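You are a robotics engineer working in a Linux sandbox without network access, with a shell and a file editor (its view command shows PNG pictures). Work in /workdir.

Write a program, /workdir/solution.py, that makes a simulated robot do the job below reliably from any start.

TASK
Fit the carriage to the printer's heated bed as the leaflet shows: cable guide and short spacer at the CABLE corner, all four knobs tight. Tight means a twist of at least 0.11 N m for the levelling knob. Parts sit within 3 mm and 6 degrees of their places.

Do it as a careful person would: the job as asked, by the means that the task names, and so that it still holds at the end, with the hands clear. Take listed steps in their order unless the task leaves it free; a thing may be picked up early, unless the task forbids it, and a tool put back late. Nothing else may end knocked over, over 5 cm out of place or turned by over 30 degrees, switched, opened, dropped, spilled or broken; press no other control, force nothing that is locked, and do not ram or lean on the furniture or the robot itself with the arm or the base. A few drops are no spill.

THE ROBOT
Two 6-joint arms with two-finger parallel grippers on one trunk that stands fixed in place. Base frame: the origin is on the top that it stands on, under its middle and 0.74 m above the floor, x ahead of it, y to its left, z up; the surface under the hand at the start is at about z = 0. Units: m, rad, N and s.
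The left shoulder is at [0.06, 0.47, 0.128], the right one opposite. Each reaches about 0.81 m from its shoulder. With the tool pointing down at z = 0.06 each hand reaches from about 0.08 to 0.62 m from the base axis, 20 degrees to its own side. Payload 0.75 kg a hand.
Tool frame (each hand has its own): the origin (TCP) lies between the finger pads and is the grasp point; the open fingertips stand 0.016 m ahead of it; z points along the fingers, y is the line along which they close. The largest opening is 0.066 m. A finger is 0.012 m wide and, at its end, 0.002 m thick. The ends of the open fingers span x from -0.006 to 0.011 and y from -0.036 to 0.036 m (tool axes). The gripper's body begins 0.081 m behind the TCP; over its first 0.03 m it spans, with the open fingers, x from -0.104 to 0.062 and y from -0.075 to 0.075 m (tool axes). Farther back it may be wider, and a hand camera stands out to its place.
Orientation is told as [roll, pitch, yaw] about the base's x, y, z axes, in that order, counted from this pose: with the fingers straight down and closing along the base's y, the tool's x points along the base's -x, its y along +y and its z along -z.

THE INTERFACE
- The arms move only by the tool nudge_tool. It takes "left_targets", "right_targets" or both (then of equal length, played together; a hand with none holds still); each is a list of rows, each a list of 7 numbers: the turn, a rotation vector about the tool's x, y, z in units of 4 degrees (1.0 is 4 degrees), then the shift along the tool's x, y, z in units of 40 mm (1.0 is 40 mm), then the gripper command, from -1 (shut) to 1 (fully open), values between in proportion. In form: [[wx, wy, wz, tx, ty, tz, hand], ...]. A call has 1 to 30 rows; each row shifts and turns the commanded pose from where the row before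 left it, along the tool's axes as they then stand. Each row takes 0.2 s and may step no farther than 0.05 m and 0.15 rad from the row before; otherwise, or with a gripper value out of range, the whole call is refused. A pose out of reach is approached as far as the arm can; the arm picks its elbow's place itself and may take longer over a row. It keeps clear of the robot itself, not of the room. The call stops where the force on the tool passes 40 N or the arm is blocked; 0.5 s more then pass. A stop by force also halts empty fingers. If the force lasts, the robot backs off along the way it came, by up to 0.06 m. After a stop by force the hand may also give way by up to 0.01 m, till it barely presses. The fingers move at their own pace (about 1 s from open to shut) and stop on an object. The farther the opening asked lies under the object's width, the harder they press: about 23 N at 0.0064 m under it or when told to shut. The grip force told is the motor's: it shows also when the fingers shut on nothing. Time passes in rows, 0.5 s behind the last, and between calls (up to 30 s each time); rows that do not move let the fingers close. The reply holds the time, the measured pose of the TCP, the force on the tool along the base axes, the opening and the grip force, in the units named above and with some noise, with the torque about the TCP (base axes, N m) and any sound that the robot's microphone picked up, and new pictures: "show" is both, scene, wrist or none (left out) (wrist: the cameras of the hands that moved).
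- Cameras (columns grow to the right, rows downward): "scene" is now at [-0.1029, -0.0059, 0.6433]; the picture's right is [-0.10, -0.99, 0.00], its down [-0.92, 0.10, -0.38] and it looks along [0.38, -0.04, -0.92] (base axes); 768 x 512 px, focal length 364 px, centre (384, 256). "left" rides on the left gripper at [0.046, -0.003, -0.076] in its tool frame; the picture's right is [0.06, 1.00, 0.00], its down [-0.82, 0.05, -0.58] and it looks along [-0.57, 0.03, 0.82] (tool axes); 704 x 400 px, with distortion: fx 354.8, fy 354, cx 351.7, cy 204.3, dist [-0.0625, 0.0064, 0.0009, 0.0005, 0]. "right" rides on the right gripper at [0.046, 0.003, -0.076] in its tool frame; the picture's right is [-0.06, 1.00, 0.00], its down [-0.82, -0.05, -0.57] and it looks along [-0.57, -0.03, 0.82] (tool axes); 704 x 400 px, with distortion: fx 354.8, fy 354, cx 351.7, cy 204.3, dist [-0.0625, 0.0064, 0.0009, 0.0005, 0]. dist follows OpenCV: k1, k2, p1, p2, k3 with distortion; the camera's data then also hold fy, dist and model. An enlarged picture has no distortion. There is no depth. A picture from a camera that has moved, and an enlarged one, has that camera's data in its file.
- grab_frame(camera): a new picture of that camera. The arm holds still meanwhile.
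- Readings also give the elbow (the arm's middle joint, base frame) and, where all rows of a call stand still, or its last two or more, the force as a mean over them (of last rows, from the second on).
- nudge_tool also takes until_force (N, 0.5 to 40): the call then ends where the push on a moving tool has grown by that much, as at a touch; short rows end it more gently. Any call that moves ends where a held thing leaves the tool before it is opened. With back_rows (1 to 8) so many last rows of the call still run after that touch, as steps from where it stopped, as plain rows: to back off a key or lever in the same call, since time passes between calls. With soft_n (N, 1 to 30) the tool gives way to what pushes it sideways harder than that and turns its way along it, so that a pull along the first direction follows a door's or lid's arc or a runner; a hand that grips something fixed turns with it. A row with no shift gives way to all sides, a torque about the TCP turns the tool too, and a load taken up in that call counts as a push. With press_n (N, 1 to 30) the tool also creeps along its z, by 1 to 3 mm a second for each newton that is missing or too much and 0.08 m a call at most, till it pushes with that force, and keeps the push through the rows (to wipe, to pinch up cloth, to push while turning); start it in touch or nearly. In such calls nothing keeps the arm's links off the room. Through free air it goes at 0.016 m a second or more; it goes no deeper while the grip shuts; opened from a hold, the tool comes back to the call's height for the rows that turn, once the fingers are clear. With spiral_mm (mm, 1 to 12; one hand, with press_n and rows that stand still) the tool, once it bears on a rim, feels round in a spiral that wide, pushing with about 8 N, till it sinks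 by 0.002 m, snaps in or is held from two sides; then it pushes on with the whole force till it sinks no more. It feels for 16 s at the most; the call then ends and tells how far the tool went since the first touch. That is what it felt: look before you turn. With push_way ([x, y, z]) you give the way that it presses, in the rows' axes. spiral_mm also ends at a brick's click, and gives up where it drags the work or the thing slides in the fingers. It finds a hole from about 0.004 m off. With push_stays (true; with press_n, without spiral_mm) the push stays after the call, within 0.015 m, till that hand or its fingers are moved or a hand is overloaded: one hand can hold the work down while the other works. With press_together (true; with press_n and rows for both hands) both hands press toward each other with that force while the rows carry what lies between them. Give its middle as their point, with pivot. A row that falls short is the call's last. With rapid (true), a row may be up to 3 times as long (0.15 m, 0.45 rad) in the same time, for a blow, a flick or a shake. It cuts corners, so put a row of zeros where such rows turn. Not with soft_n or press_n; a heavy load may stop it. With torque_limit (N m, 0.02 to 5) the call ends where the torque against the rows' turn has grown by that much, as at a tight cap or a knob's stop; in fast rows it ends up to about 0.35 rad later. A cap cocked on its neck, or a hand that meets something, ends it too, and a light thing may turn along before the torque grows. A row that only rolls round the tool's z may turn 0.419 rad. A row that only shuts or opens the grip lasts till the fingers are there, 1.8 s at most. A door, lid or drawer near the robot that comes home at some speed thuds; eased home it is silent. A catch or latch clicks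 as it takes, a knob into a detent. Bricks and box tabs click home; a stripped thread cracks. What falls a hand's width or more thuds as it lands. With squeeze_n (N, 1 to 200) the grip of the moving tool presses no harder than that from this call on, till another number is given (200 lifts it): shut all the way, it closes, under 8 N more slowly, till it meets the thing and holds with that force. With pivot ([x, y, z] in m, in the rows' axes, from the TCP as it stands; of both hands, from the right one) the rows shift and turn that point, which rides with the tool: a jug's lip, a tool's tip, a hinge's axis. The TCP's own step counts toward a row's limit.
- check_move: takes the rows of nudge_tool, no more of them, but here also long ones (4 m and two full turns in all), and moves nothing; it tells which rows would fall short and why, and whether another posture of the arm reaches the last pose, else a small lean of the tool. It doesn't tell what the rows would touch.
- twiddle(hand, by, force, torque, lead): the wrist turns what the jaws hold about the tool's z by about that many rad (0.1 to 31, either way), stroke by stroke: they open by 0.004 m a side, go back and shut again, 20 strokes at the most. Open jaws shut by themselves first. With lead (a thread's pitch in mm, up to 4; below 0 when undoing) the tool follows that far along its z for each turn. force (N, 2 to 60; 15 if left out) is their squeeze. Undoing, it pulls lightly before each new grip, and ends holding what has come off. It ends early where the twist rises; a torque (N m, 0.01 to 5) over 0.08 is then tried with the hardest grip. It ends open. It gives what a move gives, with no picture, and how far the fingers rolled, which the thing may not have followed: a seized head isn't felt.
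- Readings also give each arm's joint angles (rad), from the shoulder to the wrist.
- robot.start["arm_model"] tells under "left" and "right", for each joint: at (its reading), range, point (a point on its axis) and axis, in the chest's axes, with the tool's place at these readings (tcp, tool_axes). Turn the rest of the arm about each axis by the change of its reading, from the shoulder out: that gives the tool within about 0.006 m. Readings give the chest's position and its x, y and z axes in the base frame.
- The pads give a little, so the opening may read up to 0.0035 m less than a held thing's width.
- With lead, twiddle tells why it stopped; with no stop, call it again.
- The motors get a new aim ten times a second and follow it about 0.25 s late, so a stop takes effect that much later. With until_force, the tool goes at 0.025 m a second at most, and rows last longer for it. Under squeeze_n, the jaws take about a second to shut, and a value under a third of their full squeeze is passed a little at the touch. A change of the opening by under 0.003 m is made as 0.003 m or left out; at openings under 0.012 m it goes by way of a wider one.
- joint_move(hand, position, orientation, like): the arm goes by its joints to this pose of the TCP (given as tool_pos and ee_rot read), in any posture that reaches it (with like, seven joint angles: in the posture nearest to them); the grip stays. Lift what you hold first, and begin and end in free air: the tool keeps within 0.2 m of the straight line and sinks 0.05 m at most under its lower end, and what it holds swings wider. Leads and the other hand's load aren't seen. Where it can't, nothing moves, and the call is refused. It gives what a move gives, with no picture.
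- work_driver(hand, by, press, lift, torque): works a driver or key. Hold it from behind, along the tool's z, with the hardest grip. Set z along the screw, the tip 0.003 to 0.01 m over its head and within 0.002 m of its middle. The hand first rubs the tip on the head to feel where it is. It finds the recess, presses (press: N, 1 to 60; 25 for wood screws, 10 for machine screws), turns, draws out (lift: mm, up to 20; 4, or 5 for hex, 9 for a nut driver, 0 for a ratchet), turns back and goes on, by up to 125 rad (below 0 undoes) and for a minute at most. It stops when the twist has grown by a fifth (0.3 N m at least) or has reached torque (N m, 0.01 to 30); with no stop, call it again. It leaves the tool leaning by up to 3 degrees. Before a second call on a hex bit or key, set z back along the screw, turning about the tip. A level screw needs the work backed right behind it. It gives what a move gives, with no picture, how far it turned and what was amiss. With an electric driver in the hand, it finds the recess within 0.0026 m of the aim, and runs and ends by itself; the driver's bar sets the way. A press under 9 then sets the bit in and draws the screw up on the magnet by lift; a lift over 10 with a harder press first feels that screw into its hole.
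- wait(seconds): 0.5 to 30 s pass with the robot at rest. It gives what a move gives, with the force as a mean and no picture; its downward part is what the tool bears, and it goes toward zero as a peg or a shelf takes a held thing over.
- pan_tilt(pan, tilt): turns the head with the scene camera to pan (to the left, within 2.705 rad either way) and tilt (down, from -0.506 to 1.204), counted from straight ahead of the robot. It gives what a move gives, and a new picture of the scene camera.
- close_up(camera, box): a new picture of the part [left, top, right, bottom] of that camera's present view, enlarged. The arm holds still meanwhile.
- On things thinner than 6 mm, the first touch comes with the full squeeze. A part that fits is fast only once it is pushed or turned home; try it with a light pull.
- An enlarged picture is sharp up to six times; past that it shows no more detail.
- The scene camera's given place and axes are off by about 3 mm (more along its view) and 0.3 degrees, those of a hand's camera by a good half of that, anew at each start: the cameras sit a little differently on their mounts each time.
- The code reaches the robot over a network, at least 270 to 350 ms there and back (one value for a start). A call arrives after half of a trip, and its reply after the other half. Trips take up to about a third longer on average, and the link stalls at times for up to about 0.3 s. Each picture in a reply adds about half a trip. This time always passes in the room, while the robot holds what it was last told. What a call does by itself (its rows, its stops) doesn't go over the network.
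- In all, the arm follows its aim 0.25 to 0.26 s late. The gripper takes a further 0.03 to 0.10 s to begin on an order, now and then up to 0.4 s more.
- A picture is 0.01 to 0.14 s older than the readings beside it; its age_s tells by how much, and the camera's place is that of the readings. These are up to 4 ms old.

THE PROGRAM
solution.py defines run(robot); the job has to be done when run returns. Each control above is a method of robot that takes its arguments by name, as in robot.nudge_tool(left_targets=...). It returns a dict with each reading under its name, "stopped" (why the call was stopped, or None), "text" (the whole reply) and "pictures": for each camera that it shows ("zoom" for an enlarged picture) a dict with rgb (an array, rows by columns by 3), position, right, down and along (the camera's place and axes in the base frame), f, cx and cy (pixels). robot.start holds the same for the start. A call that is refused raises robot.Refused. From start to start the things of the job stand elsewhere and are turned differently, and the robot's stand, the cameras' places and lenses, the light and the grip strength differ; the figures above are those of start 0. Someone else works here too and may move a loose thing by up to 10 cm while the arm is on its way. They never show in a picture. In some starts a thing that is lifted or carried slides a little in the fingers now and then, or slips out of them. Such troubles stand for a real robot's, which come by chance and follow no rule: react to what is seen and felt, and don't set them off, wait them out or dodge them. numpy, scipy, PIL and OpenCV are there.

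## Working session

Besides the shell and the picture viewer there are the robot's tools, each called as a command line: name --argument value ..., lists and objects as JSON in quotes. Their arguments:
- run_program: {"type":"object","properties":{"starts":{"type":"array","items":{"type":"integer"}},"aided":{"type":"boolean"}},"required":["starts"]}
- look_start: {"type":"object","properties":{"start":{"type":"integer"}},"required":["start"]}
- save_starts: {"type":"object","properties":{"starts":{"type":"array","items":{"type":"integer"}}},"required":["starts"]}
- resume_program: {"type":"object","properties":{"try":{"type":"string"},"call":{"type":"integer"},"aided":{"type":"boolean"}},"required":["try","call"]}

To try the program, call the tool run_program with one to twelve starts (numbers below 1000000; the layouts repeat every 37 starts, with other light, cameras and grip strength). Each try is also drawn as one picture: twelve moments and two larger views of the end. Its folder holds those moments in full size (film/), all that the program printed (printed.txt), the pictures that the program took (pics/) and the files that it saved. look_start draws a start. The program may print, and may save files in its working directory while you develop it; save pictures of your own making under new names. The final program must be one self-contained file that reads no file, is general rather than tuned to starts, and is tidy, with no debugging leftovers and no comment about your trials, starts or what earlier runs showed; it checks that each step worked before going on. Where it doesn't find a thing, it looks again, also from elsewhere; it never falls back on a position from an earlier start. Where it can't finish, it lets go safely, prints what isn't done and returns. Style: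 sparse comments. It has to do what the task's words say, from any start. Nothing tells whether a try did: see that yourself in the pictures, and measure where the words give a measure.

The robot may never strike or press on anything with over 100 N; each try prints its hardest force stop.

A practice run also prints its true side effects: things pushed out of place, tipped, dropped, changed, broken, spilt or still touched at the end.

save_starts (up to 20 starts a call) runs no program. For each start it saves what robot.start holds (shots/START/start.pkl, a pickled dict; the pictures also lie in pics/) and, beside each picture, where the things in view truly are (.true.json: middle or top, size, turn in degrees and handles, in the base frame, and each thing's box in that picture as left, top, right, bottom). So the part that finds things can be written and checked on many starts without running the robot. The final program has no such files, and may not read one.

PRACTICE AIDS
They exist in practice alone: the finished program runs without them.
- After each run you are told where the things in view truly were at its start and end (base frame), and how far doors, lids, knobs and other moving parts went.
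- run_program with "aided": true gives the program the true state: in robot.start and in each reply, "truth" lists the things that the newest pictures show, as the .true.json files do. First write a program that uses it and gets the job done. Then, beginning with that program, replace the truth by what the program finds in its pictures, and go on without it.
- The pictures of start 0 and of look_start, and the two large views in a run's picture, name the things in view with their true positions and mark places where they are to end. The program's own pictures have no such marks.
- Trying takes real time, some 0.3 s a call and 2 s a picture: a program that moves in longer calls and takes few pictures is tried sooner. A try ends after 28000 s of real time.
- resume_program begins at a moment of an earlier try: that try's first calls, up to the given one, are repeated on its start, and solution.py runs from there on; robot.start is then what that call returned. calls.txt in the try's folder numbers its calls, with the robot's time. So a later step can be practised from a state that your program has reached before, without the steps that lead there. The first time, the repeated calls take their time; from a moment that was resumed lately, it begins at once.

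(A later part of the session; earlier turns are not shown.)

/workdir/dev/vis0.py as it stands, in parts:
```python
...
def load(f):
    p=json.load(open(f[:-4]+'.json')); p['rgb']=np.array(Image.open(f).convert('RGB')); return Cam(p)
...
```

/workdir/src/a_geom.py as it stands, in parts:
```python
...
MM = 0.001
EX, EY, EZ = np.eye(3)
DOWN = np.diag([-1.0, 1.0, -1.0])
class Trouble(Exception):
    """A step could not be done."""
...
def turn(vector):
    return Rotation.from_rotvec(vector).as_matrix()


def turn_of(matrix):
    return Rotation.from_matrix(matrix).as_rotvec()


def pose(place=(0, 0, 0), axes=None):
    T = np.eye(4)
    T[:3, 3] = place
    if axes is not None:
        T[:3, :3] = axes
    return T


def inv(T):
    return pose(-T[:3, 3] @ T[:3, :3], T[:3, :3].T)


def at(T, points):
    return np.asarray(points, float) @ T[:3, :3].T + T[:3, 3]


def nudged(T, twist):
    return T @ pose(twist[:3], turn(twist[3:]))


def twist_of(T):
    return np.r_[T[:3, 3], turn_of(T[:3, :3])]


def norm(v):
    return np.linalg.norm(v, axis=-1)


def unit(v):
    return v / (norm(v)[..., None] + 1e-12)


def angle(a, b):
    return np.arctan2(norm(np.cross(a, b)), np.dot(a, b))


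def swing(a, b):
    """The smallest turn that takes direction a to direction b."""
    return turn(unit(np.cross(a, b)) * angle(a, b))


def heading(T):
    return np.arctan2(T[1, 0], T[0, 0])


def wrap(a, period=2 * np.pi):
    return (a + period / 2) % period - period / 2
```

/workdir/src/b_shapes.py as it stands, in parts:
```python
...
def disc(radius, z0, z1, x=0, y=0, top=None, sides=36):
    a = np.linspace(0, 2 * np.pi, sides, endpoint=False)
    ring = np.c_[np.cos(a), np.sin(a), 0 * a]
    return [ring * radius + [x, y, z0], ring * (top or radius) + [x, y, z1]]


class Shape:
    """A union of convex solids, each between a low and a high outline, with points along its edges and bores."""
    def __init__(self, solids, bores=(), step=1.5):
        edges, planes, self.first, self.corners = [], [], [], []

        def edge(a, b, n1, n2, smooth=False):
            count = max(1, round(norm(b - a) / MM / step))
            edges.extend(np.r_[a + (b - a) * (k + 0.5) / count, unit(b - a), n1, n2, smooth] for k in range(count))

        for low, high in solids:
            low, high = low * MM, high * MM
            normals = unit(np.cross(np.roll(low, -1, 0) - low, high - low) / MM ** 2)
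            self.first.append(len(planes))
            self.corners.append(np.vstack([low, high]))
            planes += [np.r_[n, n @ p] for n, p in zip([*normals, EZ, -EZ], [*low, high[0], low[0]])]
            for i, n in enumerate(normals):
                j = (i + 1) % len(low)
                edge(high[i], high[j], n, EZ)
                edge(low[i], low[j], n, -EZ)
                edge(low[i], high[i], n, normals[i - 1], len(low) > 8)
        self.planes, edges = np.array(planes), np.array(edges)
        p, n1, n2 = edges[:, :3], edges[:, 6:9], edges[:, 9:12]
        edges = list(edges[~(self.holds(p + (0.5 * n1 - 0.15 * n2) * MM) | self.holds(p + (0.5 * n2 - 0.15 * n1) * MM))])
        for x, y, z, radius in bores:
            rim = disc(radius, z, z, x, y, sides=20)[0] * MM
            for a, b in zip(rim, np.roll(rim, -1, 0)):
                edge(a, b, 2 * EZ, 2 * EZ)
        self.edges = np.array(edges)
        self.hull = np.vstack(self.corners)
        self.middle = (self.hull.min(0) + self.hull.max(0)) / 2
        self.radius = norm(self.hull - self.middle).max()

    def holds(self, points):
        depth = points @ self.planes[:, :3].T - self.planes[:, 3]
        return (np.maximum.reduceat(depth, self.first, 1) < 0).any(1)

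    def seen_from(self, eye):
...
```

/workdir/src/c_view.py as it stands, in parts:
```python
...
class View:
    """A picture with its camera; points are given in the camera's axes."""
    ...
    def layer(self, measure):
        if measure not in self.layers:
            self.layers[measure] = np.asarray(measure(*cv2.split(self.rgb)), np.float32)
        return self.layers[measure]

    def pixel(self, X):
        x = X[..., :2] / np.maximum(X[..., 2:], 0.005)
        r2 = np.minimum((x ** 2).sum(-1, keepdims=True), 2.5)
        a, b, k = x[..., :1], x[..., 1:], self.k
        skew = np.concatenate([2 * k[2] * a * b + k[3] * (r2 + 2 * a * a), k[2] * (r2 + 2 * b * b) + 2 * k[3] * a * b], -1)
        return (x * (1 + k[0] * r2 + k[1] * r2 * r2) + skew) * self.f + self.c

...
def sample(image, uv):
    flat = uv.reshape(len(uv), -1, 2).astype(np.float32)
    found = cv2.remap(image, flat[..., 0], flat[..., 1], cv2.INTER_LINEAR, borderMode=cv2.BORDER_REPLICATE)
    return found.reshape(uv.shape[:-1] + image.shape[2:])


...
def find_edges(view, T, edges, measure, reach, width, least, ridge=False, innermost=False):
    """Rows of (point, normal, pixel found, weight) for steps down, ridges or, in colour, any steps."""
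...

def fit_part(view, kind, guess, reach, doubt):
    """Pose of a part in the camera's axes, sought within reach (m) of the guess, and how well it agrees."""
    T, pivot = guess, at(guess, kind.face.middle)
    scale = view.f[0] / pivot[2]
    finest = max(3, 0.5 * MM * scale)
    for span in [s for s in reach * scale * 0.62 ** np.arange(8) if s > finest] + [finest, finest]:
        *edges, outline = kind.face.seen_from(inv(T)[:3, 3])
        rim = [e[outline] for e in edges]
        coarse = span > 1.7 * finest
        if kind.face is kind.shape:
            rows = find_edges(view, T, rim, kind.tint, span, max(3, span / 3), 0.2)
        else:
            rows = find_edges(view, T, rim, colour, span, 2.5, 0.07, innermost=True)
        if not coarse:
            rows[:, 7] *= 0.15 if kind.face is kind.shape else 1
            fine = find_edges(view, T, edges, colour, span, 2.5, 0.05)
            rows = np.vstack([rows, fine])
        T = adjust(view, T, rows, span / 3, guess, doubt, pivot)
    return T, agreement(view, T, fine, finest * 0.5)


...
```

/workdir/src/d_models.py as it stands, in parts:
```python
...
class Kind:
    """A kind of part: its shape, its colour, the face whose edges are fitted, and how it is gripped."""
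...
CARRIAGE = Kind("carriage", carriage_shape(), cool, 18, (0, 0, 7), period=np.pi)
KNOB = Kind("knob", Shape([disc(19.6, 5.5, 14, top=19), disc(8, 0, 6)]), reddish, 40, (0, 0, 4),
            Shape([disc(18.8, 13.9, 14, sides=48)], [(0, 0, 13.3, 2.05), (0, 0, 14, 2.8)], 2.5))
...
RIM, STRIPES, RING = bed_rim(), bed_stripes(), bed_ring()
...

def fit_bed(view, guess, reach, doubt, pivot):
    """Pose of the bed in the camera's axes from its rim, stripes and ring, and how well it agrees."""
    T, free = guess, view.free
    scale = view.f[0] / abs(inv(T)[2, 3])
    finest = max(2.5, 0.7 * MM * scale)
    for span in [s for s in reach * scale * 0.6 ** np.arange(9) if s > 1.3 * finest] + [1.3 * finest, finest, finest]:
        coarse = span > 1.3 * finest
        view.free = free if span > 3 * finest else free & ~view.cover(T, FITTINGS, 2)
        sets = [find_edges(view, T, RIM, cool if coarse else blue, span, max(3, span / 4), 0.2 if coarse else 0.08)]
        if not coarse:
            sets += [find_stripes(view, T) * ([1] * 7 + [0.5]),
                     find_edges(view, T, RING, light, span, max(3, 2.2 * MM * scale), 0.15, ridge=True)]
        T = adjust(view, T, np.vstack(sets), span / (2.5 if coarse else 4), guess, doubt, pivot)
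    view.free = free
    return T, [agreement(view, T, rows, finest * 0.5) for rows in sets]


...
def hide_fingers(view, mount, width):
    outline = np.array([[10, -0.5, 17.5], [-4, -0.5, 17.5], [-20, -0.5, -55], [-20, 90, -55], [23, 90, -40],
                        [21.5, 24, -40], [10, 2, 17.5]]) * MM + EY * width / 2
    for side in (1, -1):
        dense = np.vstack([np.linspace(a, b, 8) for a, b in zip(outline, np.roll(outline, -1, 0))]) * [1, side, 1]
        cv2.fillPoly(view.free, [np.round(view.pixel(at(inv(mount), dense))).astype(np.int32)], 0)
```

```bash
cd /workdir; python3 - <<'E'
import re
p='src/b_shapes.py'; s=open(p).read()
s=s.replace('''        edges = list(edges[~(self.holds(p + (0.5 * n1 - 0.15 * n2) * MM) | self.holds(p + (0.5 * n2 - 0.15 * n1) * MM))])
''','''        edges = list(edges[np.minimum(self.distance(p + (0.5 * n1 - 0.15 * n2) * MM), self.distance(p + (0.5 * n2 - 0.15 * n1) * MM)) > 0])
''')
s=s.replace('''    def holds(self, points):
        depth = points @ self.planes[:, :3].T - self.planes[:, 3]
        return (np.maximum.reduceat(depth, self.first, 1) < 0).any(1)
''','''    def distance(self, points):
        return np.maximum.reduceat(points @ self.planes[:, :3].T - self.planes[:, 3], self.first, 1).min(1)
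''')
open(p,'w').write(s)

p='src/c_view.py'; s=open(p).read()
s=s.replace('''def fit_part(view, kind, guess, reach, doubt):
    """Pose of a part in the camera's axes, sought within reach (m) of the guess, and how well it agrees."""''','''def fit_part(view, kind, guess, reach, doubt, tinted=True):
    """Pose of a part in the camera's axes, sought within reach (m) of the guess, and how well it agrees."""''')
s=s.replace('''        if kind.face is kind.shape:
            rows = find_edges(view, T, rim, kind.tint, span, max(3, span / 3), 0.2)
        else:
            rows = find_edges(view, T, rim, colour, span, 2.5, 0.07, innermost=True)
''','''        if kind.face is not kind.shape:
            rows = find_edges(view, T, rim, colour, span, 2.5, 0.07, innermost=True)
        elif tinted:
            rows = find_edges(view, T, rim, kind.tint, span, max(3, span / 3), 0.2)
        else:
            rows = find_edges(view, T, edges, colour, span, max(3, span / 4), 0.07)
''')
open(p,'w').write(s)

p='src/a_geom.py'; s=open(p).read()
s=s.replace('''def wrap(a,''','''def tilt(T):
    return angle(T[:3, 2], EZ)


def levelled(T, about=(0, 0, 0)):
    R = swing(T[:3, 2], EZ) @ T[:3, :3]
    return pose(at(T, about) - R @ about, R)


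def above(T, height):
    return pose(EZ * height) @ T


def wrap(a,''')
open(p,'w').write(s)

p='src/d_models.py'; s=open(p).read()
s=s.replace('''def fit_bed(view''','''def rim_contrast(view, T):
    inner, outer = (view.pixel(at(T, RIM[0] + side * RIM[2])) for side in (-0.007, 0.007))
    seen = sample(view.free, inner) & sample(view.free, outer)
    return (sample(view.layer(cool), inner) - sample(view.layer(cool), outer)) @ seen / (seen.sum() + 30)


def fit_bed(view''')
s=s.replace('''KNOB = Kind("knob", Shape([disc(19.6, 5.5, 14, top=19), disc(8, 0, 6)]), reddish, 40, (0, 0, 4),''','''KNOB = Kind("knob", Shape([disc(19.6, 5.5, 14, top=19), disc(8, 0, 6)]), reddish, 40, (0, 0, 4),''')
open(p,'w').write(s)
E
cat > src/e_arm.py <<'E'

# ---------------------------------------------------------------- the arms

JOINTS = [0, 1, 3, 4, 5, 6]
FULL_OPENING = 0.066
CARRY = 0.09  # height of the TCP on the way
ROLL_LIMIT = 2.9
SLACK = np.radians([1.5, 1, 1.2, 4, 2.5, 4])  # how far the joints' readings may be off
SAG = np.array([0, -17, -2, 0, 0, 0]) * MM  # how far the aim must lead each joint against the arm's weight
DRAG = np.array([4, 20, 8, 10, 6, 7]) * MM  # and against its friction
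HAND = np.array([[x, y, z] for z in (-70, -115) for x, y in [(-35, -75), (0, -76), (35, -75), (38, -38), (62, -12), (62, 12),
                 (38, 38), (35, 75), (0, 76), (-35, 75), (-38, 38), (-38, -38)]]
                + [[x, y, -85] for x in (-70, -104) for y in (-30, 0, 30)]) * MM


def fingers(opening):
    """Points on the last part of the fingers, in the tool's axes."""
    return np.array([[x, side * (opening / 2 / MM + y), z] for side in (1, -1) for x in (-3, 3, 9)
                     for y, z in [(0, 16), (2, 16), (4.5, 11), (7, 6), (10, -1), (13, -9), (22, -25)]]) * MM


class Room:
    """What the hands must keep off: the head's leaning pole, the arms' feet and the leaflet's stand."""

    def __init__(self):
        self.posts = [(np.array([0.025, 0.0]), np.array([-0.25, 0.0]), 0.04)]
        self.leaflet = None

    def gap(self, points):
        gaps = [norm(points[:, :2] - foot - lean * points[:, 2:]).min() - radius for foot, lean, radius in self.posts]
        if self.leaflet is not None:
            x, y, z = at(inv(self.leaflet), points).T
            gaps.append(np.maximum(0.34 * z - 0.94 * x, abs(y) - 0.23).min())
        return min(gaps)


class Arm:
    """One arm. Joint readings plus a bias give the true pose; the aim is what the motors were last told."""

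    def __init__(self, robot, side, room):
        self.robot, self.side, self.room = robot, side, room
        model, chest = robot.start["arm_model"][side], np.array(robot.start["chest position"])
        self.home, self.limits = np.array(model["at"])[JOINTS], np.array(model["range"])[JOINTS]
        self.points, self.axes = np.array(model["point"])[JOINTS] + chest, unit(np.array(model["axis"])[JOINTS])
        self.rest = pose(model["tcp"] + chest, turn(turn_of(np.transpose(model["tool_axes"]))))
        self.limits[2, 0] = 0.35
        self.limits[5] = -ROLL_LIMIT, ROLL_LIMIT
        self.shoulder = self.points[1]
        self.outward = np.sign(self.shoulder[1])
        room.posts.append((self.shoulder[:2], np.zeros(2), 0.075))
        self.bias, self.trim = np.zeros(6), np.zeros(6)
        self.read(robot.start)
        self.aim, self.opening, self.parked = self.q, FULL_OPENING, False
        self.lens = View(robot.start["pictures"][side])
        self.mount = inv(self.tool()) @ self.lens.pose
        self.bed = self.kind = self.held = None

    def chain(self, q):
        T, axes, points = np.eye(4), [], []
        for axis, point, change in zip(self.axes, self.points, q - self.home):
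            axes.append(T[:3, :3] @ axis)
            points.append(at(T, point))
            R = cv2.Rodrigues(axis * change)[0]
            T = T @ pose(point - R @ point, R)
        T = T @ self.rest
        return T, np.c_[np.cross(axes, T[:3, 3] - points), axes].T

    def tool(self, q=None):
        return self.chain((self.q if q is None else q) + self.bias)[0]

    def distance(self, T):
        return norm(T[:2, 3] - self.shoulder[:2])

    def solve(self, T, q=None):
        """The joint readings at which the tool truly stands at T, or None."""
        if q is None:
            swivel = -np.arctan2(*(T[:3, 3] - self.shoulder)[1::-1])
            q = np.array([swivel, 0.3, 1.6, 0, 1.25, wrap(heading(T @ pose(axes=DOWN)) + swivel)])
        for _ in range(15):
            now, J = self.chain(q + self.bias)
            error = np.r_[T[:3, 3] - now[:3, 3], cv2.Rodrigues(T[:3, :3] @ now[:3, :3].T)[0][:, 0]]
            if abs(error).max() < 2e-5:
                return q
            step = np.linalg.solve(J.T @ J + 1e-7 * np.eye(6), J.T @ error)
            q = np.clip(q + step / max(1, abs(step).max() / 0.5), *self.limits.T)
        return None

    def gap(self, T):
        points = np.vstack([HAND, fingers(self.opening)[::7]])
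        if self.held is not None:
            points = np.vstack([points, at(self.held, self.kind.shape.hull[::5])])
        return self.room.gap(at(T, points))

    def read(self, reply):
        self.reply = reply
        self.q = np.array(reply[self.side + "_joint angles"])[JOINTS]
        self.width = reply[self.side + "_width"]
        self.force = np.array(reply[self.side + "_contact_force"])
        note_reply(self)  #D

    def sync(self):
        """Makes the aim known again, after a call that the robot ended or steered by itself."""
        self.aim = self.q + SAG
        T = self.chain(self.aim)[0]
        self.read(self.robot.joint_move(hand=self.side, position=T[:3, 3].tolist(), like=np.insert(self.aim, 2, 0).tolist(),
                                        orientation=Rotation.from_matrix(T[:3, :3] @ DOWN).as_euler("xyz").tolist()))

    def play(self, path, **options):
        """Moves the aim through these joint angles; False if the robot stopped on the way."""
        rows, before = [], self.chain(self.aim)[0]
        grip = min(2 * self.opening / FULL_OPENING - 1, 1)
        for goal in path:
            whole = twist_of(inv(before) @ self.chain(goal)[0])
            rolls = np.allclose(goal[:5], self.aim[:5], atol=1e-9, rtol=0)
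            count = int(max(norm(whole[:3]) / 0.04, abs(goal - self.aim)[5] / 0.4 if rolls else norm(whole[3:]) / 0.135)) + 1
            for q in np.linspace(self.aim, goal, count + 1)[1:]:
                after = self.chain(q)[0]
                step = twist_of(inv(before) @ after) * [not rolls, not rolls, not rolls, not rolls, not rolls, 1]
                rows.append([*(step[3:] / np.radians(4)).tolist(), *(step[:3] / 0.04).tolist(), float(grip)])
                before = after
            self.aim = goal
        self.parked = False
        for first in range(0, len(rows), 30):
            self.read(self.robot.nudge_tool(**{self.side + "_targets": rows[first:first + 30]}, **options))
            if self.reply["stopped"] or first + 30 >= len(rows) and norm(self.chain(self.q)[0][:3, 3] - before[:3, 3]) > 0.05:
                note(f"   STOPPED {self.reply['stopped']} :: {self.reply['text'][:200]!r}")  #D
                self.sync()
                return False
        return True

    def follow(self, path):
        return self.play([b + SAG + DRAG * np.clip((b - a) / 0.002, -1, 1) for a, b in zip(path, path[1:])])

    def grip(self, opening, **options):
        if opening != self.opening:
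            self.opening = opening
            self.play([self.aim], **options)

    def line(self, T, start=None, step=0.015):
        """Joint angles along a straight way to T, as far as the arm reaches."""
        q = self.q if start is None else start
        origin = self.tool(q)
        way = twist_of(inv(origin) @ T)
        path = [q]
        for share in np.linspace(0, 1, int(np.ceil(max(norm(way[:3]) / step, norm(way[3:]) / 0.1) - 0.01)) + 1)[1:]:
            q = self.solve(nudged(origin, way * share), q)
            if q is None:
                break
            path.append(q)
        return path

    def raised(self, q, height):
        T = self.tool(q)
        return self.line(above(T, max(height - T[2, 3], 0)), q, 0.015)

    def sweep(self, stops):
        """An eased way through these joint angles, and how near it comes to anything."""
        path = []
        for a, b in zip(stops, stops[1:]):
            length = max(norm(self.tool(a)[:3, 3] - self.tool(b)[:3, 3]) / 0.03, abs(b - a).max() / 0.11)
            s = np.linspace(0, 1, int(length) + 2)[1:]
            path += [a + (b - a) * share for share in s - 0.4 * np.sin(2 * np.pi * s) / (2 * np.pi)]
        path = [self.raised(q, min(self.tool(stops[0])[2, 3], self.tool(stops[-1])[2, 3]))[-1] for q in path]
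        return path, min(self.gap(self.tool(q)) for q in path)

    def travel(self, T, height=CARRY):
        """Goes up, across and down to this pose."""
        goal = self.solve(T)
        if goal is None:
            raise Trouble(f"the {self.side} arm does not reach there")
        for _ in range(3):
            up, down = self.raised(self.q, height), self.raised(goal, height)[::-1]
            wanted = min(0.025, self.gap(self.tool(up[-1])), self.gap(self.tool(down[0]))) - 0.003
            path, gap = self.sweep([up[-1], down[0]])
            if gap < wanted:
                hub = self.solve(pose((0.22, 0.2 * self.outward, max(height, 0.11)), DOWN))
                detour = self.sweep([up[-1], np.r_[hub[:5], up[-1][5]], np.r_[hub[:5], down[0][5]], down[0]])
                note(f"   detour {gap:.3f} -> {detour[1]:.3f}", 1)  #D
                path = detour[0] if detour[1] > gap else path
            if self.follow(up + path + down[1:]):
                return
            self.check_load()
            self.shift(EZ * 0.04)
        raise Trouble(f"the {self.side} arm is blocked on its way")

    def shift(self, way, step=0.005):
        return self.follow(self.line(pose(way) @ self.tool(), step=step))

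    def park(self):
        if not self.parked:
            self.travel(pose((0.27, 0.48 * self.outward, 0.2), DOWN), 0.12)
            self.parked = True

    def check_load(self):
        if self.kind and self.width < self.kind.width - 0.007:
            name, self.kind, self.held = self.kind.name, None, None
            raise Trouble(f"the {name} is not in the fingers")

    def settle(self, T, point, tolerance, twist=0.03, tries=6):
        """Brings a point of the tool to its place over the table, always easing in from one side against the friction."""
        goal = self.solve(T, self.q)
        if goal is None:
            raise Trouble(f"the {self.side} arm does not reach there")
        sinking = np.linalg.solve(self.chain(goal + self.bias)[1], np.r_[-EZ, 0, 0, 0])
        away = np.array([-0.02 * self.outward, 0.07, 0.03, 0.04, 0.03, 0.03])
        away[[2, 4]] *= np.where(sinking[[2, 4]] < 0, -1, 1)
        for attempt in range(tries):
            aim = goal + SAG + DRAG * np.sign(away) + self.trim
            self.play([aim - away * share for share in (0.6, 1, 1, 0.6, 0.35, 0.2, 0.1, 0.03, 0, 0)])
            self.check_load()
            miss = at(self.tool(), point) - at(T, point)
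            spin = turn_of(self.tool()[:3, :3] @ T[:3, :3].T)
            note(f"   settle {attempt} miss {miss * 1e3} spin {np.degrees(spin)} dq {(goal - self.q) * 1e3} trim {self.trim * 1e3} sg {np.sign(away)}", 2)  #D
            self.trim = np.clip(self.trim + (goal - self.q) * (0.8 if attempt == 0 and norm(miss) > 0.003 else 0.45), -0.03, 0.03)
            if norm(miss[:2]) < tolerance and abs(miss[2]) < 0.002 and abs(spin[2]) < twist:
                break

    def slide(self, way, push=0.006):
        """Shifts the settled tool, leading it by up to push beyond the goal; returns by how much it fell short."""
        origin, lead, length = self.tool(), self.aim - self.q, norm(way)
        path, extra = self.line(pose(way) @ origin, step=0.003), 0
        while True:
            moved = self.play([q + lead for q in path[1:] + path[-1:]])
            short = length - (self.tool()[:3, 3] - origin[:3, 3]) @ unit(way)
            note(f"   slide {way * 1e3} extra {extra * 1e3:.1f} went {(self.tool()[:3, 3] - origin[:3, 3]) * 1e3} F {self.force}", 2)  #D
            if not moved or short < 0.001 or extra >= push:
                return short
            extra = min(extra + min(short, 0.004), push)
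            path = self.line(pose(unit(way) * (length + extra)) @ origin, path[-1])

    def look(self, point=None, span=400):
        """A picture from the hand: whole, or so many pixels wide about a point in the tool's axes."""
        if point is None:
            reply = self.robot.grab_frame(camera=self.side)
        else:
            reply = close_up(self.robot, self.side, self.lens, at(inv(self.mount), point), span)
        view = View(next(iter(reply["pictures"].values())))
        view.pose = self.tool() @ self.mount
        hide_fingers(view, self.mount, self.width)
        return view


def close_up(robot, camera, whole, point, span):
    size = np.minimum(whole.size * span / whole.size[0], whole.size)
    corner = np.clip(whole.pixel(point) - size / 2, 0, whole.size - size)
    return robot.close_up(camera=camera, box=[int(v) for v in (*corner, *(corner + size))])
E
python3 - <<'E'
import pickle,numpy as np
st=pickle.load(open('/workdir/shots/0/start.pkl','rb'))
print(st['arm_model']['left']); print(st.keys())
L=pickle.load(open('/workdir/runs/006_start0/log.pkl','rb'))
print([ (k,type(v).__name__) for k,v in L[4][4].items()], L[4][0])
print(L[-5][4]['text'])
E
```

```text
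{'at': [0.11886, -0.08674, 0.0, 1.58389, 0.00175, 1.65544, 0.11798], 'range': [[-3.05433, 3.05433], [-1.81514, 1.22173], [0.0, 0.0], [0.03491, 3.10669], [-3.05433, 3.05433], [-1.8326, 2.19911], [-3.05433, 3.05433]], 'point': [[0.06, 0.47, -0.048], [0.06, 0.47, 0.0], [0.06, 0.47, 0.0], [0.0931, 0.466, 0.3041], [0.2911, 0.4424, 0.3188], [0.3902, 0.4306, 0.3262], [0.389, 0.4305, 0.2214]], 'axis': [[0.0, 0.0, -1.0], [0.1186, 0.9929, 0.0], [0.0, 0.0, 0.0], [0.1186, 0.9929, 0.0], [-0.9902, 0.1183, -0.0736], [0.1188, 0.9929, -0.0017], [0.0111, 0.0003, 0.9999]], 'slides': [False, False, False, False, False, False, False], 'tcp': [0.388, 0.4305, 0.1264], 'tool_axes': [[-0.9999, 0.0003, 0.0103], [0.0003, 1.0, -0.0003], [-0.0103, -0.0003, -0.9999]]}
dict_keys(['stopped', 'text', 'time_s', 'left_tool_pos', 'left_ee_rot', 'left_contact_force', 'left_moment', 'left_width', 'left_grip_force', 'left_joint angles', 'left_elbow', 'right_tool_pos', 'right_ee_rot', 'right_contact_force', 'right_moment', 'right_width', 'right_grip_force', 'right_joint angles', 'right_elbow', 'chest position', 'chest axes', 'head pan, tilt', 'pictures', 'arm_model'])
[('stopped', 'NoneType'), ('text', 'str'), ('3.66 times; it has an f, cx and cy of its own', 'str'), ('truth', 'list'), ('pictures', 'dict')] zbed
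time_s: 211.0
left_tool_pos: [0.1848, 0.0702, 0.0888]
left_ee_rot: [0.018, 0.004, -0.801]
left_contact_force: [-0.4, 2.7, -0.5]
left_mean force: [-0.44, 3.27, -0.35]
left_moment: [-0.08, 0.05, -0.03]
left_width: 0.0659
left_grip_force: 0.1
left_joint angles: [1.274, 0.286, 0.0, 1.662, -0.014, 1.206, 0.478]
left_elbow: [0.1009, 0.3342, 0.399]
right_tool_pos: [0.2786, -0.4695, 0.2008]
right_ee_rot: [-0.001, -0.004, 0.0]
right_contact_force: [-0.3, -0.5, -0.2]
right_mean force: [0.03, 0.06, 0.02]
right_moment: [0.02, 0.05, 0.0]
right_width: 0.0659
right_grip_force: 0.0
right_joint angles: [0.003, -0.464, 0.0, 2.11, -0.002, 1.494, 0.003]
right_elbow: [-0.021, -0.4702, 0.423]
chest position: [0.0, 0.0, 0.1282]
chest axes: [[1.0, 0.0, 0.0], [0.0, 1.0, 0.0], [0.0, 0.0, 1.0]]
head pan, tilt: [-0.002, 1.15]
```

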